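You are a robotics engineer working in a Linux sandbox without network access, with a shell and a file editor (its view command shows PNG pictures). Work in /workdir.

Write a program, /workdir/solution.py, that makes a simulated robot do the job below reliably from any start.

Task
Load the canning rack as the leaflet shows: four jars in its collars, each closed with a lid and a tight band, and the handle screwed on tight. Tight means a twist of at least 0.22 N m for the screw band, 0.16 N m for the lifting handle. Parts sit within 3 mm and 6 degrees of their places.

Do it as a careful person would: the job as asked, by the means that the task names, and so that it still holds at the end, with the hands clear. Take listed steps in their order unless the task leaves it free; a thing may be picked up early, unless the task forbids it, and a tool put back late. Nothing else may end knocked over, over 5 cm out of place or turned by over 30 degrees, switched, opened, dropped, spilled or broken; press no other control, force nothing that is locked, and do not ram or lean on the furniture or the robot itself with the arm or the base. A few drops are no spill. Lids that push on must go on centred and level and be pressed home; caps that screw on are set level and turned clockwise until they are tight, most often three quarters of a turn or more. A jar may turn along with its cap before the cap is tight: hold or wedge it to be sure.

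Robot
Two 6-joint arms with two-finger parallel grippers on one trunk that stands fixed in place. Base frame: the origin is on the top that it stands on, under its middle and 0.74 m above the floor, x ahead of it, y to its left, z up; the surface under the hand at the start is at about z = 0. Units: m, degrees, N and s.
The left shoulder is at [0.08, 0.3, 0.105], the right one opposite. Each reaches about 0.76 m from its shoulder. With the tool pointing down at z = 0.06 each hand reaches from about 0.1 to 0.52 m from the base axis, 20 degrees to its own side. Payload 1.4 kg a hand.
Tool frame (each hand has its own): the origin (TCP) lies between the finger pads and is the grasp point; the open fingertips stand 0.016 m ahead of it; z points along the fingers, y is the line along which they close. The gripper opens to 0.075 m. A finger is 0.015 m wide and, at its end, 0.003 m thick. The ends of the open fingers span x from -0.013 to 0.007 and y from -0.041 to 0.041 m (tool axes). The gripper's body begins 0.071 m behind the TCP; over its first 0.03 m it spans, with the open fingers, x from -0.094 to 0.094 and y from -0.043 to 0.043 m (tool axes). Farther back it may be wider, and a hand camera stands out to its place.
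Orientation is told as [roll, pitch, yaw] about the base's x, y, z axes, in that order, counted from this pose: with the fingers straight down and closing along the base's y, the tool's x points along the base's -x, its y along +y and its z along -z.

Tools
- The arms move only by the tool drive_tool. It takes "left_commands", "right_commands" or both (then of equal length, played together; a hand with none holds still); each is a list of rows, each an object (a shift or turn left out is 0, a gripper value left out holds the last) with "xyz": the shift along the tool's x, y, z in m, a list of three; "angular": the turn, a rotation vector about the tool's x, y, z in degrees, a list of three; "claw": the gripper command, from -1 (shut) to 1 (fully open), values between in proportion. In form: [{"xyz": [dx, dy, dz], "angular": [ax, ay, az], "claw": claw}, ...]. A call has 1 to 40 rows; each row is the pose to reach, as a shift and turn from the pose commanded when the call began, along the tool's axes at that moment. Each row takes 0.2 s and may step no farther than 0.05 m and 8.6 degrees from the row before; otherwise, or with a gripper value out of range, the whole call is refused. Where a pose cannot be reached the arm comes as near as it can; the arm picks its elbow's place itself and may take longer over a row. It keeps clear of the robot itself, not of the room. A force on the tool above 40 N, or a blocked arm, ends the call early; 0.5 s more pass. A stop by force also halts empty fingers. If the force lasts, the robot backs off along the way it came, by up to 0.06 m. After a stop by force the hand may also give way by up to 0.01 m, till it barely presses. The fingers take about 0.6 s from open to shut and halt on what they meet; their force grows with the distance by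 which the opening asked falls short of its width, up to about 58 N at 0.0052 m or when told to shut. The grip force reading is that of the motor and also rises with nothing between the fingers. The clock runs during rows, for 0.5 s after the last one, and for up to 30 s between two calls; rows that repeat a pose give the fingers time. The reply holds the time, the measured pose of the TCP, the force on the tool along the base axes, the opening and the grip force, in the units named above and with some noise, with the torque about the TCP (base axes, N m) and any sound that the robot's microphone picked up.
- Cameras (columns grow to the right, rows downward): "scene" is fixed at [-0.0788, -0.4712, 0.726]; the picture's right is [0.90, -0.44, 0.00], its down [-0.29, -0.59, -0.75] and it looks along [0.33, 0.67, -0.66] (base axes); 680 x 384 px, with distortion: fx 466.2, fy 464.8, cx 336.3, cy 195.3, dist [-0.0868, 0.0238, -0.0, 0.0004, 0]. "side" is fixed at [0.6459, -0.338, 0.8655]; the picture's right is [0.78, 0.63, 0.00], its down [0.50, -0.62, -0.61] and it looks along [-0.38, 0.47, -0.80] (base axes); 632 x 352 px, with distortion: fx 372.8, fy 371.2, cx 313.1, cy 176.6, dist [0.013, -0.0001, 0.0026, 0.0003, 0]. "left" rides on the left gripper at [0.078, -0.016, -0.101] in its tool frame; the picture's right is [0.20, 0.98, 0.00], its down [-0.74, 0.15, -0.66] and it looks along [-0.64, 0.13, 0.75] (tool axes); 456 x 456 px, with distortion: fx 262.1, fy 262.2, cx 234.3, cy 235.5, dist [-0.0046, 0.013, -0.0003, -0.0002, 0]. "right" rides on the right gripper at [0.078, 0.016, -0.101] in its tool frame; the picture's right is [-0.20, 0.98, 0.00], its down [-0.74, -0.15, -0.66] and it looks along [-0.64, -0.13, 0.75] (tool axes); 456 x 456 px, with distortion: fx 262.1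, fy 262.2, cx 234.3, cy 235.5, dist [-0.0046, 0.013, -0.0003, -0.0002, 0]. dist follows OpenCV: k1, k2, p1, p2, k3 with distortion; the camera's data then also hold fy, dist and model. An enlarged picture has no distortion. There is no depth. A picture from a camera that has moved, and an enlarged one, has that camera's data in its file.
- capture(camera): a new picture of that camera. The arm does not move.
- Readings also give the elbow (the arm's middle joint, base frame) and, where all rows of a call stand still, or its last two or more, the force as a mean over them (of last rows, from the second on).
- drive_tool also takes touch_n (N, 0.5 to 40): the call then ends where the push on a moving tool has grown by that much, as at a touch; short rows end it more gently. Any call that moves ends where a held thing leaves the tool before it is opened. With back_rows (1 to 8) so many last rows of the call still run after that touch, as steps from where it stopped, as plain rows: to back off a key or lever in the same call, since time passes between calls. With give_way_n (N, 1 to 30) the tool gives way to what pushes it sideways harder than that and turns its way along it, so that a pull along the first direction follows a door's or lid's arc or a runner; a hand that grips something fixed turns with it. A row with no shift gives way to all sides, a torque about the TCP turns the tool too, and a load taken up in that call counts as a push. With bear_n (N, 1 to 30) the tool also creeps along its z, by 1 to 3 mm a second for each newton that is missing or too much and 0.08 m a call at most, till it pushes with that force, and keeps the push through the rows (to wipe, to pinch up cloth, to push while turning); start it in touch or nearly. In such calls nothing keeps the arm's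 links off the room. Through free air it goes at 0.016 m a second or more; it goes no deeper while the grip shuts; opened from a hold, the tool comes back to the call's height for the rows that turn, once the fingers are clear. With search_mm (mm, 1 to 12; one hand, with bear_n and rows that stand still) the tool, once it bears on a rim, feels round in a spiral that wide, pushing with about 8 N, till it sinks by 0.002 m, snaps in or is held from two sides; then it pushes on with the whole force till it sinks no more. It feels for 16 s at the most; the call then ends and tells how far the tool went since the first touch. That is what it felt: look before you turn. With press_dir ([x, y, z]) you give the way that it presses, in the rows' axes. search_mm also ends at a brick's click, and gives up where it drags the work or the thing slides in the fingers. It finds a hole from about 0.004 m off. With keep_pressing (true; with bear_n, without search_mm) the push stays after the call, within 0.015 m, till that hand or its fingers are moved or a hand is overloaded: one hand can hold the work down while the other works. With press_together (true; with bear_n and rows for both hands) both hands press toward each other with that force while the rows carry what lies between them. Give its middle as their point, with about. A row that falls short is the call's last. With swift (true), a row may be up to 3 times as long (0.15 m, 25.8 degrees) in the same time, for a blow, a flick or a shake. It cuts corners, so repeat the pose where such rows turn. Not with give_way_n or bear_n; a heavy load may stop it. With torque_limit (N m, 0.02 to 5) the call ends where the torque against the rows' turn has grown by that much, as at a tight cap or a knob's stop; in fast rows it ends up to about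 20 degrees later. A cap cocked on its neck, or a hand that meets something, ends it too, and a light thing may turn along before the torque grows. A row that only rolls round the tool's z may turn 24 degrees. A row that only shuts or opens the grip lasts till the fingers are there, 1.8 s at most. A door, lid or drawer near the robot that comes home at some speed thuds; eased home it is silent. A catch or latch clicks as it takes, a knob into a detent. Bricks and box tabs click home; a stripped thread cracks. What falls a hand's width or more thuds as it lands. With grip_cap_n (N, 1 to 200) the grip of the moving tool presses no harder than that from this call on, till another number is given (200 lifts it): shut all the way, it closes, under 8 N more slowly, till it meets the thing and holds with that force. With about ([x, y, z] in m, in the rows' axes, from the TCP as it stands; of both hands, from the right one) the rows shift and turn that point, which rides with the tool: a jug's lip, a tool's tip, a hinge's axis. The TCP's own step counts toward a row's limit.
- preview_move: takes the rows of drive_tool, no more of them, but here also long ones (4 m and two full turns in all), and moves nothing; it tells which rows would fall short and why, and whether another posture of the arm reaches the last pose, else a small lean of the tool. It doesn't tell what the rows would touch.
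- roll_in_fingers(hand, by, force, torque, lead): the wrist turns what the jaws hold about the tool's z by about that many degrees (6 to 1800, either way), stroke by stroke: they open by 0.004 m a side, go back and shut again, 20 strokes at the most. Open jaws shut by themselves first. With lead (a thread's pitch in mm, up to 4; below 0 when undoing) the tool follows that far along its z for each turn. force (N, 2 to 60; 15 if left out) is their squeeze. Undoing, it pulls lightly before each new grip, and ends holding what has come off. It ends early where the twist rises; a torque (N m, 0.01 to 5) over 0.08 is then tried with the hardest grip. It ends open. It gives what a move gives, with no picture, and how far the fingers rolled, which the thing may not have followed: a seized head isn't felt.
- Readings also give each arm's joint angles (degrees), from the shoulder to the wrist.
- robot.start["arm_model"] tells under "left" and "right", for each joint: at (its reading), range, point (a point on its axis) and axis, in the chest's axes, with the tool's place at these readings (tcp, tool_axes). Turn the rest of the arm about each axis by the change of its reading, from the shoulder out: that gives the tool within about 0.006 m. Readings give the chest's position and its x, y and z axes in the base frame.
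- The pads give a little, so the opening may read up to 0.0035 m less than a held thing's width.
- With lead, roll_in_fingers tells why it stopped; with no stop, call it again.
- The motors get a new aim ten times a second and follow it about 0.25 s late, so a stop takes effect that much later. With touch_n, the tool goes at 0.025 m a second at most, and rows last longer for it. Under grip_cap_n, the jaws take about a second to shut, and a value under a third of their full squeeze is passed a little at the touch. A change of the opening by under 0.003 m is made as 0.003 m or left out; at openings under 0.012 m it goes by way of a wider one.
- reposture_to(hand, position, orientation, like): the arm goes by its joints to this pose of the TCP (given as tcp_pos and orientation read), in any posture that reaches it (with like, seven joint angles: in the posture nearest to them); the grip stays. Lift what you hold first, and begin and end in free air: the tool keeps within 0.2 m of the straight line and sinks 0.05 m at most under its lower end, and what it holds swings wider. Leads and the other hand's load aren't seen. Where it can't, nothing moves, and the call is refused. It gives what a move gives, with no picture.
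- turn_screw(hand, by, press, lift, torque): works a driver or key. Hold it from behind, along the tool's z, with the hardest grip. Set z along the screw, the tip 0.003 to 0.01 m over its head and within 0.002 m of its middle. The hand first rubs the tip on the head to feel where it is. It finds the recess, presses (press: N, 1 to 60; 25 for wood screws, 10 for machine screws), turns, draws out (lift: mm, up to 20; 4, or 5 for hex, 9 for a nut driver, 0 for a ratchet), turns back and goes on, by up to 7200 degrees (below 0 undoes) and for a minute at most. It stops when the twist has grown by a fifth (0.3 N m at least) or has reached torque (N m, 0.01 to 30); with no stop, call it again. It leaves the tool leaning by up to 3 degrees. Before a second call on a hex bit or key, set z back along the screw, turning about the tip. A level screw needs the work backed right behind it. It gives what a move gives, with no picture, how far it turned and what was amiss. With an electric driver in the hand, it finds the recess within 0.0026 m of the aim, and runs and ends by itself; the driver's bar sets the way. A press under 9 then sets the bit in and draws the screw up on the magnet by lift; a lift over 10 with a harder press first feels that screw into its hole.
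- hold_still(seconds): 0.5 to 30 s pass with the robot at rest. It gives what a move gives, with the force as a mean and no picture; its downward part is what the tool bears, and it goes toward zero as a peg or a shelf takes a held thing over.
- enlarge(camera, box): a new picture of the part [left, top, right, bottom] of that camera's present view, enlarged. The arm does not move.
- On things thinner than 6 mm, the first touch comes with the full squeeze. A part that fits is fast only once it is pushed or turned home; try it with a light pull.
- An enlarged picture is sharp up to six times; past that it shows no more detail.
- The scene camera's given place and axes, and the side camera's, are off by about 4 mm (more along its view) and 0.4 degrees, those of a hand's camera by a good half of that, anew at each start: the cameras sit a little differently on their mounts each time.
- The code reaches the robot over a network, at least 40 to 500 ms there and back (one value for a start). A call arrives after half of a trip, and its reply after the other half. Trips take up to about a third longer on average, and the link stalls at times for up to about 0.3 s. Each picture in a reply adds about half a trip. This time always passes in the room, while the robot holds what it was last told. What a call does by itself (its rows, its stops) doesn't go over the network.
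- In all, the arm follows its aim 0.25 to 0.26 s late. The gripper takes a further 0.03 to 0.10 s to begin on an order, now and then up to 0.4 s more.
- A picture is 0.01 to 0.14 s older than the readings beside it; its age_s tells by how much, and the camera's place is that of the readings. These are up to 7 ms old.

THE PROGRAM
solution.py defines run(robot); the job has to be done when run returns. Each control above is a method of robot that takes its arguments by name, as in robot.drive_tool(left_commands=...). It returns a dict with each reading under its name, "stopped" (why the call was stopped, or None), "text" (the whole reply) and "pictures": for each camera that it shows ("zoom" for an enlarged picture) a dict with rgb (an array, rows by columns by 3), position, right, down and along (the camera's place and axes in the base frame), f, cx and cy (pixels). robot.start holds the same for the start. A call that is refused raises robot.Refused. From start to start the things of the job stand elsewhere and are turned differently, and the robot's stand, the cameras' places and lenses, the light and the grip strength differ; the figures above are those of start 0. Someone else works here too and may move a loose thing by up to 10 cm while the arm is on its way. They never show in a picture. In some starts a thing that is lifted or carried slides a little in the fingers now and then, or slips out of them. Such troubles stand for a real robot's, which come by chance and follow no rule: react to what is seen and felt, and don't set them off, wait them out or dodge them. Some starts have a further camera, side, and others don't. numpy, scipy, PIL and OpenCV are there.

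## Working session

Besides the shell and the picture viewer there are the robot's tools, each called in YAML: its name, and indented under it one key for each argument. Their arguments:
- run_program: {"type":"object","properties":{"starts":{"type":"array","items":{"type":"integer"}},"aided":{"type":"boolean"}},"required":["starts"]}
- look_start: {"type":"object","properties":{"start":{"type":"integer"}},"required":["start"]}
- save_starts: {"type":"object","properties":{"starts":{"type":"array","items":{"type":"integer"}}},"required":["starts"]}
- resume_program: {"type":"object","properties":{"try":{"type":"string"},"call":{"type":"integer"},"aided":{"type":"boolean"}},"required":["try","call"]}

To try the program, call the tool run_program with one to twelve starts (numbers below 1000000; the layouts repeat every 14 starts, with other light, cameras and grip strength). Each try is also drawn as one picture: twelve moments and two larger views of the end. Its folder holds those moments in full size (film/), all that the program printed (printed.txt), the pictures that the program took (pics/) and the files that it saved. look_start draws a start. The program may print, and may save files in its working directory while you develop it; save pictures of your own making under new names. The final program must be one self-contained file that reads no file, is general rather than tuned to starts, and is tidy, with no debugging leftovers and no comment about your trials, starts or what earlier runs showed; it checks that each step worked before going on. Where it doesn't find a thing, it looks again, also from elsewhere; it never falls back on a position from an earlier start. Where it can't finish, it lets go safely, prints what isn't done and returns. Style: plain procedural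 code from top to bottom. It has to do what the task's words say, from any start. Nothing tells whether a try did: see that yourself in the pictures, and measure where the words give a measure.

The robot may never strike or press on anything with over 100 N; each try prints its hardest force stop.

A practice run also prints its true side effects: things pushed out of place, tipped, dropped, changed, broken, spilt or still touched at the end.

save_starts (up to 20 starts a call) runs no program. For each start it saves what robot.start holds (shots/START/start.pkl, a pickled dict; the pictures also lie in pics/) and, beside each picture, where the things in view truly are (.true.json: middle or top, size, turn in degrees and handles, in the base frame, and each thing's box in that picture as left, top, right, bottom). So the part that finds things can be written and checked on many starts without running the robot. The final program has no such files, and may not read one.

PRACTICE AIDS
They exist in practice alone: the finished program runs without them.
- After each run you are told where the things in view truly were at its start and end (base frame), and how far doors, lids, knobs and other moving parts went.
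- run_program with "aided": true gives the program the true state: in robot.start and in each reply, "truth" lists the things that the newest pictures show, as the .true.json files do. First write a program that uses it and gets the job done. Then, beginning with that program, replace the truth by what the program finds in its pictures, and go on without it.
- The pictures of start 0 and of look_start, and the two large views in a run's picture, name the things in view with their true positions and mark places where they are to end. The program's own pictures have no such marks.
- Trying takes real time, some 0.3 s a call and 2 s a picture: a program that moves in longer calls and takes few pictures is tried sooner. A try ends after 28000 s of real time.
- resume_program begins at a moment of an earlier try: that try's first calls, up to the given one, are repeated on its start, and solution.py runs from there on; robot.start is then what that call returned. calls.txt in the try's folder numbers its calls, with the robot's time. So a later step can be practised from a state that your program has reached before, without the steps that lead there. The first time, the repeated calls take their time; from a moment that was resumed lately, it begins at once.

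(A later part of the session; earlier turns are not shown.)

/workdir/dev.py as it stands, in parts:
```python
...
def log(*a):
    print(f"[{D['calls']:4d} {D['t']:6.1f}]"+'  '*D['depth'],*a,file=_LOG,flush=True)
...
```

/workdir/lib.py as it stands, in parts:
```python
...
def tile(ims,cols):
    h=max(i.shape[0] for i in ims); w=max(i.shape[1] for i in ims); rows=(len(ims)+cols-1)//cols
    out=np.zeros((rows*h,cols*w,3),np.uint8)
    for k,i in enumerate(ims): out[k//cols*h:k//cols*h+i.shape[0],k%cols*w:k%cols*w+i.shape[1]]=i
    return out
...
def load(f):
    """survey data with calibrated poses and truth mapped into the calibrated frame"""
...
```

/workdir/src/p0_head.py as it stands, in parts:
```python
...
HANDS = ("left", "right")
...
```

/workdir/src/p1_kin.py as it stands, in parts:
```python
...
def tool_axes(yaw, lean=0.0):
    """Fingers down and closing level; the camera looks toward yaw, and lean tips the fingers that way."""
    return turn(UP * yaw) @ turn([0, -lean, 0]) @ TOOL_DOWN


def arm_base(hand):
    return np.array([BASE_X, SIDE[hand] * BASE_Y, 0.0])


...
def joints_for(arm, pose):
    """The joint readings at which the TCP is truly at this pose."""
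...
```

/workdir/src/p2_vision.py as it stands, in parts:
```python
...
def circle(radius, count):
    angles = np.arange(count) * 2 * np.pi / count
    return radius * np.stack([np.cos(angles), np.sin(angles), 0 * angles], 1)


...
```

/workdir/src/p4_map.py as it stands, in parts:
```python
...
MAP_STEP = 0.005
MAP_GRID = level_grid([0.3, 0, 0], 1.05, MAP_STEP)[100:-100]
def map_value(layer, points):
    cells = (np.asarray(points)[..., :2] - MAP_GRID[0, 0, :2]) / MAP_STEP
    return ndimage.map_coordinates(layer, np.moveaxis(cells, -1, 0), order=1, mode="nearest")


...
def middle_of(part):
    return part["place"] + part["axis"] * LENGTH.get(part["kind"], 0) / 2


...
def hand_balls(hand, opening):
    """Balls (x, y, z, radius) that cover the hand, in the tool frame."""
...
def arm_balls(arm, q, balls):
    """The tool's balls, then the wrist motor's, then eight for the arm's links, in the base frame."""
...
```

```bash
cd /workdir; grep -E "^\[ *(4(7[2-9]|8[0-9]|9[0-9])|5(0[0-9]|1[0-6])) " runs/040_start19/all.txt | cut -c1-220
```

```text
[ 473  855.0] r 2 [0. 0. 0.] -> [ 152.8 -140.9   74.1] [-0.7, -1.1, -174.4] F [0.1, 0.6, 0.3] M [-0.04, -0.01, 0.01] w 0.0527 {'grip_cap_n': 25} 
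[ 474  856.8] r 3 [0. 0. 0.] -> [ 154.1 -141.1   71. ] [-0.7, -0.6, -174.7] F [-1.1, -0.3, 7.5] M [-0.01, 0.01, -0.03] w 0.0521 {'bear_n': 12} 
[ 475  864.6] r 36 [-2.3 -1.4 -0.2] -> [ 150.8 -137.7   69.5] [-0.7, 1.6, -63.3] F [2.9, -3.4, 12.8] M [-0.05, 0.0, 0.16] w 0.0518 {'bear_n': 12} 
[ 476  867.2] r 2 [0. 0. 0.] -> [ 151.2 -137.4   70.3] [-0.6, 1.7, -63.3] F [-0.3, -0.2, 0.4] M [0.01, -0.03, 0.01] w 0.0678 {} 
[ 477  874.2] r 32 [-5.   3.3  0.1] -> [ 155.3 -141.6   66.9] [0.3, -0.3, -174.7] F [0.5, 1.0, 0.8] M [0.05, 0.03, -0.01] w 0.0678 {} 
[ 479  875.6] r 2 [-2.7 -2.3 -7.3] -> [ 152.4 -140.5   73.7] [-0.5, -0.9, -174.2] F [-0.1, 0.1, -1.8] M [-0.01, 0.0, -0.02] w 0.0678 {} 
[ 480  876.7] r 2 [-0.  -0.7 -0.4] -> [ 152.5 -140.4   73.7] [-0.5, -0.9, -174.2] F [-1.1, -1.7, -0.7] M [0.03, -0.04, -0.01] w 0.0678 {} 
[ 481  877.9] r 2 [-0.1 -0.7 -0.4] -> [ 152.5 -139.2   74.5] [-0.5, -0.9, -174.1] F [0.2, -2.2, -2.1] M [0.0, -0.01, 0.01] w 0.0678 {} 
[ 482  880.0] r 2 [0. 0. 0.] -> [ 152.4 -139.1   74.6] [-0.6, -0.8, -174.1] F [-0.1, -0.5, 0.2] M [-0.04, 0.02, -0.01] w 0.0529 {'grip_cap_n': 25} 
[ 483  881.2] r 3 [0. 0. 0.] -> [ 153.3 -139.4   73.4] [-0.8, -0.3, -174.1] F [-1.3, -1.7, 10.3] M [-0.02, 0.07, -0.01] w 0.0529 {'bear_n': 12} 
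[ 484  889.1] r 36 [-1.8 -0.2 -0.2] -> [ 151.1 -137.    68.6] [-0.9, 1.7, -62.9] F [2.1, -2.7, 13.0] M [0.07, -0.24, 0.14] w 0.0527 {'bear_n': 12} 
[ 485  891.1] r 2 [0. 0. 0.] -> [ 151.4 -137.1   69.3] [-0.7, 1.7, -62.9] F [0.0, -0.7, -0.4] M [0.02, 0.02, -0.01] w 0.0675 {} 
[ 486  898.2] r 32 [-3.4  2.5  0.2] -> [ 154.3 -140.8   65.8] [0.3, -0.4, -175.5] F [-0.7, 1.0, 0.7] M [0.02, -0.04, -0.01] w 0.0675 {} 
[ 488  899.6] r 2 [-1.5 -1.4 -7.7] -> [ 152.7 -139.8   72.7] [-0.5, -1.0, -173.9] F [0.3, -0.8, -0.7] M [-0.01, 0.01, -0.02] w 0.0675 {} 
[ 489  900.6] r 2 [-0.1 -0.3 -0.5] -> [ 152.7 -139.5   73.4] [-0.5, -0.9, -173.9] F [0.0, -0.4, -1.6] M [0.01, -0.01, 0.01] w 0.0675 {} 
[ 490  902.5] r 2 [0. 0. 0.] -> [ 152.3 -139.4   73.5] [-0.6, -0.9, -173.8] F [-0.2, -1.1, -1.1] M [0.03, -0.02, 0.0] w 0.0532 {'grip_cap_n': 25} 
[ 491  903.8] r 3 [0. 0. 0.] -> [ 152.8 -139.5   72.1] [-0.8, -0.5, -173.8] F [-0.6, -0.7, 9.9] M [-0.06, 0.08, 0.02] w 0.0532 {'bear_n': 12} 
[ 492  911.7] r 36 [-0.5  0.3 -0.2] -> [ 151.3 -138.1   68.4] [-1.0, 1.3, -63.4] F [-0.3, -4.5, 10.6] M [0.18, -0.13, 0.16] w 0.0532 {'bear_n': 12} 
[ 493  913.4] r 2 [0. 0. 0.] -> [ 151.4 -137.9   68.6] [-0.8, 1.4, -63.3] F [0.6, -0.1, 0.4] M [0.03, -0.01, 0.0] w 0.0683 {} 
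[ 494  920.4] r 32 [-1.9  2.8  0.2] -> [ 155.6 -139.1   65.7] [0.0, -0.6, -175.4] F [0.3, 2.7, 0.8] M [0.0, -0.01, -0.01] w 0.0683 {} 
[ 496  921.8] r 2 [-3.1 -0.5 -7.2] -> [ 151.8 -140.4   71.4] [-0.3, -0.8, -173.9] F [-0.4, -0.7, -0.4] M [0.0, 0.04, -0.06] w 0.0683 {} 
[ 497  922.9] r 2 [ 0.6 -1.  -1. ] -> [ 152.3 -138.9   72.9] [-0.4, -0.7, -173.9] F [-0.7, -0.6, 0.1] M [0.02, -0.01, -0.03] w 0.0683 {} 
[ 498  924.8] r 2 [0. 0. 0.] -> [ 152.2 -138.7   73.1] [-0.7, -1.0, -173.9] F [0.0, -0.5, 0.4] M [0.0, -0.03, -0.01] w 0.0527 {'grip_cap_n': 25} 
[ 499  926.6] r 3 [0. 0. 0.] -> [ 153.2 -138.7   70.4] [-0.6, -0.4, -173.8] F [-1.8, -2.1, 8.3] M [0.08, 0.03, 0.0] w 0.0524 {'bear_n': 12} 
[ 500  930.7] r 17 [-0.6  1.6 -0. ] -> [ 152.5 -141.4   69.5] [1.0, 0.6, 69.2] F [-1.2, -0.1, 12.3] M [0.06, -0.14, 0.04] w 0.0521 {'bear_n': 12} 
[ 501  932.4] r 2 [0. 0. 0.] -> [ 152.5 -141.9   69.5] [0.8, 0.6, 69.4] F [0.5, 0.6, 2.0] M [0.01, 0.02, -0.01] w 0.068 {} 
[ 502  936.0] r 15 [-5.5 -0.2 -0.1] -> [ 153.9 -135.8   66.6] [-0.8, -0.3, -175.2] F [0.3, 1.1, 0.2] M [0.03, -0.01, -0.04] w 0.068 {} 
[ 504  937.4] r 2 [-1.2  4.9 -6.2] -> [ 153.1 -141.1   72.3] [-0.6, -1.0, -174.2] F [-0.8, -0.1, -1.3] M [0.02, -0.01, 0.0] w 0.068 {} 
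[ 505  938.7] r 2 [0. 0. 0.] -> [ 152.7 -140.8   72.2] [-0.6, -1.0, -174.0] F [0.9, 0.0, 0.8] M [0.0, -0.02, 0.01] w 0.0521 {'grip_cap_n': 200} 
[ 506  940.5] r 6 [0. 0. 0.] -> [ 153.7 -142.9   66.2] [-0.1, -0.5, -174.0] F [-7.2, -0.1, 31.0] M [-0.21, 0.05, 0.0] w 0.0516 {'bear_n': 30} 
[ 507  942.2] r 5 [14.1 -3.5 -4.7] -> [ 155.4 -142.9   66.4] [-0.2, 0.3, -174.0] F [-10.7, 0.0, 34.1] M [-0.5, 0.22, -0.03] w 0.0516 {'bear_n': 30} 
[ 508  943.9] r 5 [-1.2  4.7  0.6] -> [ 156.2 -142.    66.6] [0.0, 0.3, 174.5] F [-9.3, -0.4, 25.2] M [0.04, 0.06, 0.04] w 0.0516 {'bear_n': 30} 
[ 509  945.6] r 5 [-0.6  4.8  0.5] -> [ 156.5 -143.3   66.2] [0.2, 0.3, 163.9] F [-11.3, 1.3, 31.8] M [-0.16, -0.04, 0.32] w 0.0516 {'bear_n': 30} 
[ 510  947.2] r 5 [-0.2  4.8  0.4] -> [ 156.4 -144.    66.5] [0.3, 0.6, 151.8] F [-9.3, 3.8, 28.5] M [-0.29, 0.17, 0.28] w 0.0516 {'bear_n': 30} 
[ 511  948.9] r 5 [0.2 4.5 0.3] -> [ 156.4 -144.8   66.7] [0.2, 0.5, 139.6] F [-7.9, 5.1, 27.2] M [-0.28, 0.15, 0.23] w 0.0516 {'bear_n': 30} 
[ 512  950.6] r 5 [-14.5  -4.4   1.7] -> [ 155.7 -140.9   70. ] [-0.3, -0.1, 138.6] F [-1.4, 2.7, 14.9] M [-0.25, -0.02, -0.03] w 0.0516 {'bear_n': 15} 
[ 513  952.5] r 6 [0. 0. 0.] -> [ 155.5 -140.9   70.4] [-0.2, -0.2, 138.5] F [0.0, 1.2, 5.4] M [-0.06, -0.09, 0.02] w 0.0516 {'bear_n': 2} 
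[ 514  954.2] r 2 [0. 0. 0.] -> [ 155.5 -140.8   70.7] [-0.4, 0.0, 138.7] F [0.7, -1.4, 0.1] M [0.01, 0.02, 0.03] w 0.0675 {} 
[ 515  955.3] r 2 [0. 0. 0.] -> [ 155.5 -140.8   70.7] [-0.4, 0.0, 138.7] F [0.8, -1.3, 0.2] M [-0.01, -0.01, 0.01] w 0.0675 {} 
[ 516  956.7] r 4 [  0.1  -0.5 -47.2] -> [ 153.7 -141.1  114.1] [0.3, -1.1, 138.0] F [0.2, 0.3, -0.9] M [0.04, -0.02, 0.04] w 0.0675 {} 
```

```bash
cd /workdir; cat > t71.py <<'E'
import re,glob,sys
for d in sorted(glob.glob('runs/%s_start*'%sys.argv[1])):
    L=open(d+'/log.txt').read().split('\n')
    out=[];kind=None
    for i,l in enumerate(L):
        m=re.search(r'errand (\w+) ',l)
        if m: kind=m.group(1)
        m=re.search(r'   held \[(.*)\]',l)
        if m and kind in('band','lid') and 'fit' in L[i-1]:
            z=float(m.group(1).split()[2])
            for l2 in L[i:i+8]:
                m2=re.search(r'left (-?[\d.]+) ([lr]) \[(.*?)\]',l2)
                if m2: out.append(f"{kind[0]}{m2.group(2)} {z:.1f}/{float(m2.group(3).split()[2]):.1f}"); break
    print(d[-2:],' | '.join(out))
    print('      ',' '.join(m.group(1)+':'+m.group(2).split()[2]+'/'+m.group(3).split(',')[2].strip() for l in L for m in [re.search(r'turned ([lr]) \[(.*?)\].* M \[(.*?)\] w 0.05',l)] if m)[:260])
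E
python3 t71.py 040
```

```text
14 lr 12.4/83.6 | lr 13.1/83.6 | ll 12.5/82.7 | ll 11.1/82.7 | ll 16.0/82.2 | ll 14.0/82.2 | ll 16.0/82.3 | ll 14.8/82.3
       
15 ll 12.5/83.3 | ll 10.7/83.3 | ll 12.5/83.4 | ll 12.3/83.4 | ll 12.5/83.5 | ll 12.7/83.5 | ll 12.5/83.2 | ll 12.0/83.2 | bl 16.5/78.3 | bl 16.4/78.3 | bl 16.5/78.3 | bl 16.6/78.3 | bl 16.5/78.2 | bl 16.0/78.2 | bl 17.2/79.6 | bl 16.8/79.6 | bl 97.7/114.9
       l:67.8/0.1 l:68.5/0.13 l:69.3/0.05 l:70.8/0.13 l:69./0.13 l:72./0.1 l:70.8/0.1 l:68.8/0.1 l:69.7/0.11 l:68.6/0.05 l:68.9/0.06 l:70.1/0.09
16 ll 12.5/84.8 | ll 11.3/84.8 | lr 12.5/78.9 | lr 12.7/78.9 | lr 12.5/83.3 | lr 12.4/83.3 | lr 12.5/81.8 | lr 11.0/81.8 | br 16.5/77.7 | br 15.6/77.7 | bl 16.5/77.6 | bl 14.5/77.6 | br 16.5/77.9 | br 15.5/77.9 | br 16.5/77.3 | br 15.7/77.3 | br 97.6/114.5
       r:71.1/0.07 r:69./0.13 r:69./0.12 r:70.6/0.08 r:68.7/0.03 r:71.7/0.18 r:72.3/0.09 r:71.9/0.06 r:70.4/0.02 r:70.2/0.02 r:69.3/0.09 r:69.6/0.11 r:70.6/0.09 r:68.8/0.15 r:68.4/0.17
17 ll 12.5/82.3 | ll 10.3/82.3 | ll 12.5/78.4 | ll 11.3/78.4 | ll 12.5/82.1 | ll 10.5/82.1 | ll 12.5/82.5 | ll 12.2/82.5 | bl 16.5/76.9 | bl 15.0/76.9 | bl 16.5/77.1 | bl 14.7/77.1 | bl 16.5/76.6 | bl 14.2/76.6 | bl 17.0/77.6 | bl 15.5/77.6 | bl 98.0/111.7
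       l:70.2/0.05 l:66.9/0.05 l:71.3/0.11 l:70.7/0.07 l:67.3/0.12 l:68.8/0.02 l:70.4/0.06 l:67.8/0.11 l:69.7/0.15 l:70.3/0.06 l:68.9/0.13 l:69.8/0.09
18 ll 12.5/83.9 | ll 11.3/83.9 | ll 12.5/83.4 | ll 10.5/83.4 | ll 12.5/83.8 | ll 10.7/83.8 | ll 12.5/83.3 | ll 12.3/83.3 | bl 16.5/77.9 | bl 16.2/77.9 | bl 16.5/77.6 | bl 15.7/77.6 | bl 16.5/78.2 | bl 16.1/78.2 | bl 16.5/77.8 | bl 15.5/77.8 | bl 98.0/114.9
       l:68.1/0.08 l:68.2/0.15 l:69.1/0.11 l:67.6/0.11 l:69.5/0.21 l:68.8/0.14 l:67.2/0.16 l:69.7/0.1 l:69.4/0.11 l:68.1/0.11 l:68.8/0.11 l:68.9/0.09
19 lr 12.5/86.4 | lr 12.7/86.4 | lr 12.5/86.2 | lr 10.7/86.2 | ll 12.5/82.9 | ll 12.7/82.9 | lr 12.5/86.5 | lr 11.9/86.5 | bl 16.5/77.6 | bl 15.1/77.6 | br 16.5/81.3 | br 18.8/81.3 | br 16.5/81.1 | br 19.5/81.1 | bl 17.2/78.6 | bl 16.0/78.6 | br 98.0/114.9
       r:69.5/0.1 r:69.8/0.13 r:70.7/0.13 r:69.9/0.14 r:69.4/0.14 r:71.4/0.11 r:69.5/0.16 r:68.6/0.14 r:68.4/0.16 r:69.5/0.04 r:70.3/0.09 r:71./0.1 r:70.3/0.09 r:70./0.17 r:70.1/0.15 r:70.1/0.11 r:69.9/0.11 r:69.8/0.06 r:69.9/0.06 r:69.9/0.05 r:69.3/0.08 r:69.5/0.1 r
20 lr 12.5/82.9 | lr 11.4/82.9 | ll 12.5/83.2 | ll 11.4/83.2 | ll 12.5/83.2 | ll 11.3/83.2 | ll 12.5/83.1 | ll 12.4/83.1 | bl 16.5/77.6 | bl 15.6/77.6 | bl 16.5/77.4 | bl 15.7/77.4 | br 16.5/77.2 | br 14.5/77.2 | bl 16.5/77.9 | bl 16.0/77.9 | bl 98.0/113.2
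       l:71./0.07 l:68.4/0.08 l:69.1/0.12 l:66.6/0.04 l:67.8/0.11 l:68.1/0.12 l:70.9/0.04 l:68.7/0.13 l:68.4/0.12 l:70.2/0.07 l:67.8/0.05 l:69.9/0.19
21 lr 12.4/84.9 | lr 11.5/84.9 | lr 12.5/85.3 | lr 12.6/85.3 | ll 12.5/82.4 | ll 11.8/82.4 | ll 12.5/83.5 | ll 11.4/83.5 | bl 16.5/77.6 | bl 15.6/77.6 | bl 16.5/77.6 | bl 15.2/77.6 | bl 16.5/77.6 | bl 15.2/77.6 | br 16.5/79.6 | br 17.9/79.6 | bl 98.0/116.1
       l:71./0.04 l:68.5/0.07 l:68.5/0.1 l:66.7/0.1 l:67.7/0.04 l:68.3/0.07 l:70.2/0.05 l:67.5/0.14 l:68.1/0.17 l:70.8/0.03 l:68.1/0.09 l:68.4/0.15
22 ll 12.5/78.2 | ll 11.8/78.2 | ll 12.5/77.7 | ll 10.8/77.7 | lr 12.5/83.0 | lr 11.9/83.0 | lr 12.5/83.5 | lr 11.8/83.5 | bl 16.5/78.3 | bl 16.3/78.3 | bl 16.5/77.8 | bl 16.1/77.8 | br 16.5/78.7 | br 16.4/78.7 | br 16.5/79.2 | br 15.5/79.2 | bl 98.0/113.1
       l:71.1/0.03 l:69.7/0.08 l:72.1/0.06 l:71.5/0.03 l:68.9/0.05 l:70.7/0.09 l:71.6/0.04 l:69.4/0.09 l:72./0.13 l:71.7/0.07 l:69.7/0.15 l:71.4/0.06
24 
       
26 lr 12.5/83.3 | lr 12.6/83.3 | lr 12.5/83.8 | lr 11.7/83.8 | ll 12.5/81.9 | ll 12.7/81.9 | ll 12.5/81.9 | ll 14.8/81.9 | bl 16.5/76.5 | bl 14.5/76.5 | br 16.5/77.6 | br 15.9/77.6 | bl 16.5/77.1 | bl 13.7/77.1 | bl 17.2/77.6 | bl 15.2/77.6 | bl 98.0/113.9
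       l:71./0.07 l:67.9/0.11 l:69.3/0.16 l:70.7/0.06 l:70.6/0.04 l:71./-0.01 l:70.1/0.09 l:71.2/0.06 l:70./0.07 l:70.3/0.11 l:69.8/0.14 l:69.8/0.1 l:69.5/0.13 l:70./0.08 l:72./-0.01 l:70./0.07 l:69.1/0.01 l:68.7/0.11 l:69.7/0.12 l:69.5/0.1
27 ll 12.5/82.9 | ll 12.0/82.9 | ll 12.5/82.3 | ll 11.9/82.3 | lr 12.5/85.3 | lr 11.2/85.3 | lr 12.5/85.1 | lr 12.7/85.1 | br 16.5/79.9 | br 17.7/79.9 | bl 16.5/76.7 | bl 14.6/76.7 | br 16.5/80.0 | br 18.3/80.0 | bl 16.5/76.5 | bl 14.4/76.5 | bl 98.0/113.3
       r:67.7/0.06 r:69.7/0.15 r:70.6/0.15 l:69.6/0.04 l:67.1/0.11 l:69.8/0.11 r:66.5/0.11 r:70.2/0.08 r:68.9/0.05 r:70./0.1 l:70./0.07 l:67.4/0.09 l:68.4/0.09
```

```bash
cd /workdir; cat > t72.py <<'E'
import re,glob,sys,numpy as np
for d in sorted(glob.glob('runs/%s_start*'%sys.argv[1])):
    A=open(d+'/all.txt').read().split('\n')
    out=[]
    for i,l in enumerate(A):
        if "'grip_cap_n': 25" in l:
            m=re.search(r'\] ([lr]) \d+ .*-> \[(.*?)\] \[(.*?)\]',l)
            p=[float(x) for x in m.group(2).split()]
            if p[2]<25:
                t=[]
                for l2 in A[i-6:i]:
                    if 'touch_n' in l2:
                        m2=re.search(r'-> \[(.*?)\].* F \[(.*?)\]',l2); t.append(m2.group(1).split()[2]+('s' if 'stopped' in l2 else '')+'F'+m2.group(2).split(',')[2].strip())
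                r=np.hypot(p[0]-60,p[1]-(300 if m.group(1)=='l' else -300))
                out.append(f"{m.group(1)} r{r:.0f} {','.join(t)}")
    print(d[-2:],' | '.join(out))
E
python3 t72.py 040
```

```text
14 
15 l r312 16.9F0.3 | r r321 15.7F-0.4 | l r314 17.2F0.3 | l r339 16.7F0.6 | l r422 16.4F0.0
16 r r294 16.1F1.6 | l r467 14.5F3.2 | r r455 40.6F-1.5,17.9F0.6 | r r432 14.F3.7
17 l r252 14.6F0.7 | l r290 15.9F-0.7 | r r302 14.1F0.7 | l r316 15.8F-0.2 | l r476 15.1F1.5
18 l r289 17.F1.7 | l r168 16.F2.9 | l r388 14.5F1.8 | r r523 41.1F-0.4,17.6F4.4 | l r343 17.2F3.8
19 l r378 14.4F4.1 | r r350 19.6F0.9,19.6F0.5 | r r144 19.2F0.4,19.3F-0.9 | l r492 42.F0.5,14.8F4.3
20 l r295 15.1F3.0 | l r266 16.2F0.4 | r r364 14.9F0.7 | r r133 18.1F-0.1 | l r314 16.3F1.2
21 l r122 15.4F1.6 | l r372 15.1F3.1 | l r464 15.F0.9 | r r432 18.8F-0.2,18.4F0.0
22 l r221 15.4F1.4 | l r308 15.4F0.8 | r r305 14.7F-0.1 | r r452 36.1F0.5,13.9F6.3
24 
26 l r266 14.F3.4 | r r187 15.5F2.2 | l r403 13.4F1.1 | l r375 14.F4.5
27 r r178 17.5F0.0 | l r178 14.5F1.1 | r r466 35.F-0.3,16.9F-0.6 | l r460 14.7F0.5
```

```bash
cd /workdir; cat lib.py | head -70; ls runs/040_start22/film runs/040_start22/ckpt; ls shots/22 shots/22/pics
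```

```text
import glob,pickle,json,sys
for f in sorted(glob.glob('/workdir/src/p*.py')): exec(open(f).read())
np.set_printoptions(suppress=True,linewidth=200,precision=3)
def bgr(v,s=1):
    im=np.ascontiguousarray(np.clip(v['rgb'],0,255).astype(np.uint8)[...,::-1])
    return cv2.resize(im,None,fx=s,fy=s,interpolation=cv2.INTER_CUBIC) if s!=1 else im
def draw(im,v,pts,col=(0,255,0),s=1,closed=False,t=1):
    u=(project(v,np.asarray(pts,float))+0.5)*s-0.5
    cv2.polylines(im,[np.round(u*16).astype(np.int32)],closed,col,t,cv2.LINE_AA,4)
def tile(ims,cols):
    h=max(i.shape[0] for i in ims); w=max(i.shape[1] for i in ims); rows=(len(ims)+cols-1)//cols
    out=np.zeros((rows*h,cols*w,3),np.uint8)
    for k,i in enumerate(ims): out[k//cols*h:k//cols*h+i.shape[0],k%cols*w:k%cols*w+i.shape[1]]=i
    return out
def label(im,s,p=(3,14),col=(0,255,255)): cv2.putText(im,s,p,0,0.45,col,1,cv2.LINE_AA); return im
def load(f):
    """survey data with calibrated poses and truth mapped into the calibrated frame"""
    D=pickle.load(open(f,'rb')); C=pickle.load(open('/workdir/tmp/cal.pkl','rb'))
    if f in C: D.update(C[f])
    else:
        t=D['rack_truth']; r=D['rack']; R=turn(UP*wrap(4*(np.arctan2(r[1][1,0],r[1][0,0])-np.radians(t['yaw'])))/4); D['T']=(r[0]-R@at_height(t['centre'],0),R)
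    R=D['T'][1]
    for v in D['views']+D['close']:
        h=v['hand']; e=D['errors'][h]; v['rgb']=v['rgb'].astype(np.float32); v['raw']=v['pose']; v.setdefault('held',None); v.setdefault('opening',0.075)
        v['pose']=compose(true_pose(h,e,v['read']),camera_mount(h,e))
        for x in v['truth']: x['c']=D['T'][0]+R@np.array(x['centre'])
        if 'aim' in v:
            c=[x for x in v['truth'] if x['name']==v['tag']]
            v['it']=min(c,key=lambda x:np.linalg.norm(np.array(x['centre'])-v['aim'])) if c else None
    return D
FILES=list(pickle.load(open('/workdir/tmp/cal.pkl','rb')))
def run_views(d,ck=None):
    """calibrated whole-picture hand views of a run"""
    from PIL import Image
    f=sorted(glob.glob(f'/workdir/runs/{d}/ckpt/*.pkl'),key=lambda f:int(f.split('/')[-1][:-4]))[0]
    w,D=pickle.load(open(f,'rb')); out=[]
    for f in sorted(glob.glob(f'/workdir/runs/{d}/pics/*_left.png')+glob.glob(f'/workdir/runs/{d}/pics/*_right.png'),key=lambda f:int(f.split('/')[-1].split('_')[0])):
        h=f.split('_')[-1][:-4]; j=json.load(open(f[:-3]+'json')); j['rgb']=np.array(Image.open(f).convert('RGB'))
        v=fixed_view(j); read=compose(v['pose'],invert(camera_mount(h,np.zeros(17)))); e=w['arms'][h]['errors']
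        v.update(pose=compose(true_pose(h,e,read),camera_mount(h,e)),hand=h,read=read,opening=0.075,held=None,name=d+':'+f.split('/')[-1][:-4]); out.append(v)
    return w,D,out
def fit_views(kind,dirs,held=None):
    out=[]
    for d in dirs:
        for f in sorted(glob.glob(f'/workdir/runs/{d}/views/*_fit.pkl')):
            v=pickle.load(open(f,'rb'))
            if v['part']['kind']!=kind: continue
            v.setdefault('held',None); v['rgb']=v['rgb'].astype(np.float32); v['name']=f.split('/')[3][4:]+':'+f.split('/')[-1][:4].lstrip('0')
            inhand=v['guess']['place'][2]>0.075
            if held is not None and inhand!=held: continue
            nm={'jar':'currant jelly jar','lid':'sealing lid','band':'screw band'}.get(kind)
            c=[t for t in v['truth'] if t['name']==nm]
            if c and v['T']:
                for t in c: t['c']=v['T'][0]+v['T'][1]@np.array(t['centre'])
                v['it']=min(c,key=lambda t:np.linalg.norm(t['c']-v['guess']['place']-UP*HEIGHT[kind]/2))
            out.append(v)
    return out
def show(v,p,size=420,col=(0,255,0),im=None,txt=None):
    s=size/v['rgb'].shape[0]
    if im is None: im=cv2.resize(bgr(v),None,fx=s,fy=s,interpolation=cv2.INTER_CUBIC)
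    if p is not None:
        pts,_=outline(p['kind'],p['place'],p['axis'],v['pose'][0])
        for u in (project(v,pts)+0.5)*s-0.5: cv2.circle(im,tuple(int(x*16) for x in u),20,col,-1,cv2.LINE_AA,4)
    return label(im,txt if txt is not None else f"{v.get('name','')} {p.get('score',0) if p else 0:.2f}")
R36=['030_start3','030_start5','036_start6','036_start7','036_start9','036_start11']
runs/040_start22/ckpt:
109.pkl
117.pkl
140.pkl
164.pkl
190.pkl
211.pkl
237.pkl
265.pkl
288.pkl
312.pkl
361.pkl
384.pkl
434.pkl
460.pkl
502.pkl
515.pkl
548.pkl
599.pkl
623.pkl
84.pkl

runs/040_start22/film:
00_0s.png
01_39s.png
02_78s.png
03_147s.png
04_226s.png
05_319s.png
06_405s.png
07_557s.png
08_762s.png
09_943s.png
10_1106s.png
11_1265s.png
shots/22:
pics
start.pkl

shots/22/pics:
000_left.json
000_left.png
000_left.true.json
000_right.json
000_right.png
000_right.true.json
000_scene.json
000_scene.png
000_scene.true.json
000_side.json
000_side.png
000_side.true.json
```

```bash
cd /workdir; cat > t73.py <<'E'
from lib import *
from PIL import Image
def mapimg(w,marks=(),s=2):
    im=np.zeros(w['bare'].shape+(3,),np.uint8); im[w['bare']]=(90,140,180); im[w['to_low']<=0]=(200,200,200); im[w['to_tall']<=0]=(0,0,200)
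    im=cv2.resize(im,None,fx=s,fy=s,interpolation=cv2.INTER_NEAREST)
    def px(p): c=((np.array(p[:2])-MAP_GRID[0,0,:2])/MAP_STEP+0.5)*s; return int(c[1]),int(c[0])
    for p in w['parts']: cv2.circle(im,px(middle_of(p)),5*s,(0,255,0),1)
    for h in HANDS: cv2.circle(im,px(arm_base(h)),8*s,(255,0,0),1)
    for p in marks: cv2.circle(im,px(p),3,(255,0,255),-1)
    return np.ascontiguousarray(im[::-1,::-1])
if __name__=='__main__':
    w,D=pickle.load(open('runs/040_start22/ckpt/502.pkl','rb'))
    a=mapimg(w,[(0.504,-0.213),(0.6,-0.29)])
    w2,D=pickle.load(open(sorted(glob.glob('runs/040_start24/ckpt/*.pkl'))[0],'rb'))
    b=mapimg(w2,[(0.008,0.397)])
    ims=[a,b]+[cv2.resize(cv2.imread(f),(842,476)) for f in('shots/22/pics/000_scene.png','shots/24/pics/000_scene.png')]
    cv2.imwrite('tmp/a.png',tile(ims,2))
    for s in (22,24):
        for t in json.load(open(f'shots/{s}/pics/000_scene.true.json')):
            if not any(k in t['name'] for k in('jar','lid','band')): print(s,t['name'],t['centre'],t.get('size'),t.get('yaw'))
E
python3 t73.py
```

```text
Traceback (most recent call last):
  File "/workdir/t73.py", line 20, in <module>
    if not any(k in t['name'] for k in('jar','lid','band')): print(s,t['name'],t['centre'],t.get('size'),t.get('yaw'))
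           ~~~^^^^^^^^^^^^^^^^^^^^^^^^^^^^^^^^^^^^^^^^^^^^^
  File "/workdir/t73.py", line 20, in <genexpr>
    if not any(k in t['name'] for k in('jar','lid','band')): print(s,t['name'],t['centre'],t.get('size'),t.get('yaw'))
                    ~^^^^^^^^
TypeError: string indices must be integers, not 'str'
```

View /workdir/tmp/a.png

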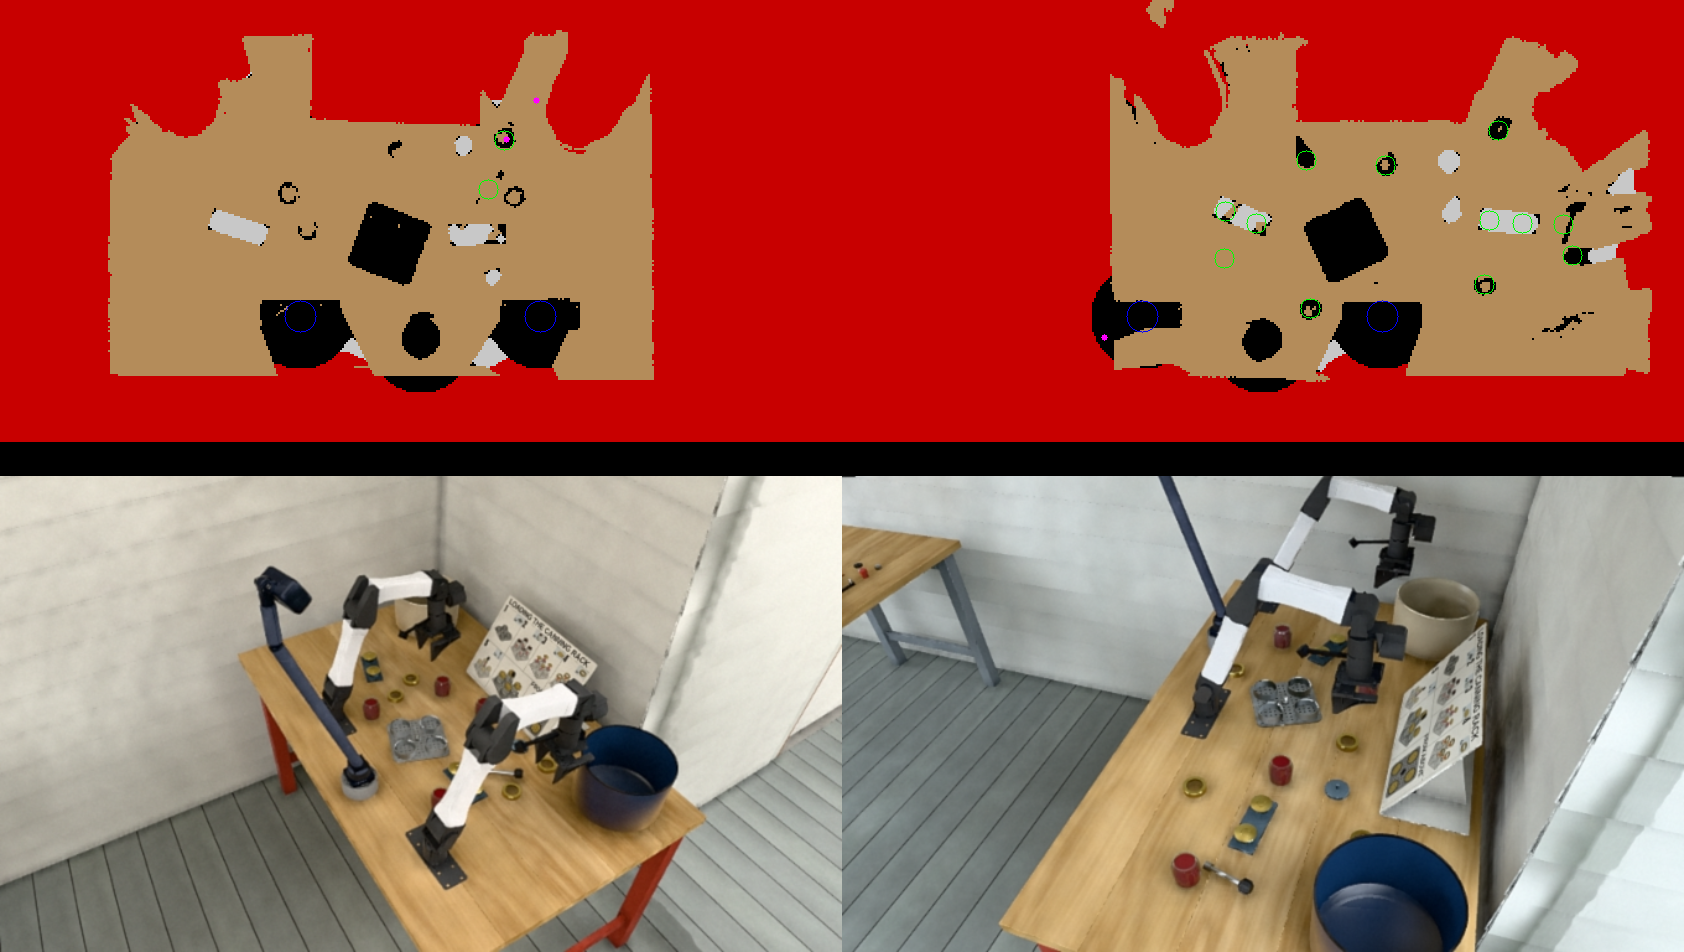

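```bash
cd /workdir; python3 - <<'E'
import json
for s in (22,24,16,19,25):
    try: j=json.load(open(f'shots/{s}/pics/000_scene.true.json'))
    except Exception as e: print(e); continue
    k=[v for v in j.values() if isinstance(v,list)][0] if isinstance(j,dict) else j
    for t in k:
        if not any(k in t['name'] for k in('jar','lid','band')): print(s,t['name'],t.get('centre'),t.get('top'),t.get('size'),t.get('yaw'))
E
cat > t74.py <<'E'
from lib import *
w,D=pickle.load(open('runs/040_start22/ckpt/502.pkl','rb')); print(D['T'])
arm=w['arms']['right']
for z in (0.0986,0.06,0.0165):
    pose=(np.array([0.5043,-0.2129,z]),tool_axes(np.radians(-64.2)))
    b=arm_balls(arm,joints_for(arm,pose),hand_balls('right',0.072))
    g=map_value(w['to_tall'],b[:,:3])-b[:,3]
    i=np.argsort(g)[:4]; print(z,[(k,b[k].round(3).tolist(),round(g[k],3)) for k in i], len(b))
E
python3 t74.py; grep -n -B12 -A8 "forearm" runs/040_start24/log.txt | cut -c1-250; grep -B3 -A1 "forearm" runs/040_start24/all.txt | cut -c1-400
```

```text
22 canning rack [0.234, 0.078, 0.012] None [0.17, 0.17, 0.024] -111.0
22 lifting handle [0.37, -0.17, 0.012] None [0.03, 0.03, 0.11] 60.0
22 enamel canning pot [0.585, -0.4, 0.083] None [0.248, 0.242, 0.165] -90.0
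24 canning rack [0.246, -0.21, 0.012] None [0.17, 0.17, 0.024] -154.0
24 lifting handle [0.283, -0.756, 0.012] None [0.03, 0.03, 0.11] -111.0
24 handle stand [0.44, -0.465, 0.011] None [0.056, 0.056, 0.021] -90.0
24 stoneware crock [0.585, 0.2, 0.076] None [0.24, 0.234, 0.153] -90.0
16 canning rack [0.191, -0.145, 0.012] None [0.17, 0.17, 0.024] -167.0
16 lifting handle [0.337, -0.157, 0.012] None [0.03, 0.03, 0.11] -110.0
16 handle stand [0.44, -0.365, 0.011] None [0.056, 0.056, 0.021] -90.0
16 stoneware crock [0.585, 0.3, 0.076] None [0.24, 0.234, 0.153] -90.0
19 canning rack [0.175, -0.079, 0.012] None [0.17, 0.17, 0.024] 25.0
19 lifting handle [0.388, -0.289, 0.017] None [0.03, 0.03, 0.11] 32.0
19 handle stand [0.378, -0.251, 0.011] None [0.056, 0.056, 0.021] -104.0
25 canning rack [0.281, 0.201, 0.012] None [0.17, 0.17, 0.024] -80.0
25 lifting handle [0.427, 0.366, 0.012] None [0.03, 0.03, 0.11] 107.0
25 enamel canning pot [0.585, -0.3, 0.083] None [0.248, 0.242, 0.165] -90.0
25 canning leaflet [0.629, 0.135, 0.133] None [0.42, 0.193, 0.265] -95.0
(array([0.008, 0.001, 0.   ]), array([[1., 0., 0.],
       [0., 1., 0.],
       [0., 0., 1.]]))
0.0986 [(np.int64(61), [0.575, -0.247, 0.281, 0.048], np.float64(0.007)), (np.int64(1), [0.541, -0.289, 0.175, 0.017], np.float64(0.015)), (np.int64(0), [0.512, -0.302, 0.175, 0.017], np.float64(0.016)), (np.int64(51), [0.496, -0.31, 0.157, 0.014], np.float64(0.017))] 70
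0.06 [(np.int64(61), [0.575, -0.247, 0.242, 0.048], np.float64(0.007)), (np.int64(1), [0.541, -0.289, 0.136, 0.017], np.float64(0.015)), (np.int64(0), [0.512, -0.302, 0.136, 0.017], np.float64(0.016)), (np.int64(51), [0.496, -0.31, 0.118, 0.014], np.float64(0.017))] 70
0.0165 [(np.int64(61), [0.575, -0.247, 0.199, 0.048], np.float64(0.007)), (np.int64(1), [0.541, -0.289, 0.092, 0.017], np.float64(0.015)), (np.int64(0), [0.512, -0.302, 0.092, 0.017], np.float64(0.016)), (np.int64(51), [0.496, -0.31, 0.074, 0.014], np.float64(0.017))] 70
34-[  91  155.8] put_in_slot True
35-[  91  155.8] CKPT 91 ['collar', 'jar', 'collar', 'collar']
36-[  91  155.8] errand jar [171.2  44.5   0. ] r [171.2  44.5  45. ] q [ 78.  24.  93.  66.   2. -73.] lean 0 slot 0 cpu 5.1
37-[  96  168.7]   fit jar@[170.4  43.9   0. ] sc 0.61 err [-1.3 -2.   0. ] tilt 0 yaw 127.0 moved [0.4 0.1 0. ]
38-[ 104  180.2]      STOP {} stopped in row 7 (right hand): the held thing left the tool; the commanded pose is now the measured one
39-[ 104  180.2]   let_slip r [167.8  35.  135. ] q [ 78.  20.  78.  85.   2. -74.] lean 0 F [0.7, 2.4, -0.4] M [0.02, -0.05, 0.0] w 0.0441 g 0.0
40-[ 107  184.6] pick_up False r [145.8 -32.8 170.1] q [70. -1. 94. 74.  1. -1.] lean 15 F [1.4, 2.4, 2.6] M [-0.03, 0.0, 0.04] w 0.0748 g 0.1
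41-[ 107  184.6] CKPT 107 ['collar', 'jar', 'collar', 'collar']
42-[ 107  184.6] stand_up fallen jar@[189.1  69.3  28. ] sc 0.43 ax [0.562, 0.827, 0.0] err [-2.6 -7.1  0. ] tilt 90 yaw 144.0
43-[ 115  205.2]     fit fallen jar@[186.9  74.7  28. ] sc 0.46 ax [0.584, 0.811, 0.0] err [-4.2 -2.3  0. ] tilt 90 yaw 144.0 moved [-0.2  0.   0. ]
44-[ 122  216.7]   pick_up True l [234.9 141.2 121.9] q [-12.   4. 116.  77.  33. -60.] lean 37 F [-2.1, 0.9, -2.3] M [0.04, -0.02, 0.02] w 0.0554 g 21.8
45-[ 122  216.7]   set_aside
46:[ 123  221.6]        STOP {} stopped in row 20 (left hand): the arm was blocked (forearm on something outside); the commanded pose is now the measured one
47-[ 123  221.6]     let_slip l [153.5  64.6 153.1] q [-62. -29. 125.  46.   7. -14.] lean 38 F [0.5, 2.5, -5.0] M [-0.04, 0.01, -0.01] w 0.0554 g 21.7
48-[ 126  224.4] CKPT 126 ['collar', 'jar', 'collar', 'collar']
49-[ 126  224.4] errand jar [53.8 92.4  0. ] r [54.6 92.4 44.9] q [79. 29. 88. 67. -8. 85.] lean 10 slot 0 cpu 4.3
50-[ 132  243.0]   fit jar@[59.8 93.4  0. ] sc 0.32 err [ 2.  -5.5  0. ] tilt 180 yaw 132.0 moved [ 1.3 -2.3  0. ]
51-[ 141  255.5] pick_up True r [ 70.1  68.6 133.2] q [76. 23. 76. 85. -8. 82.] lean 10 F [-0.1, 1.0, -2.7] M [0.0, 0.03, -0.02] w 0.0554 g 22.5
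52-[ 143  257.9]   track_rack [ 246.8 -208.2    0. ] [-3.9 -1.1]
53-[ 144  257.9]   fit collar@[ 268.9 -146.3    0. ] sc 0.56 moved [1.2 0.6 0. ]
54-[ 145  259.3]   held [-6.9  0.  44.4]
```

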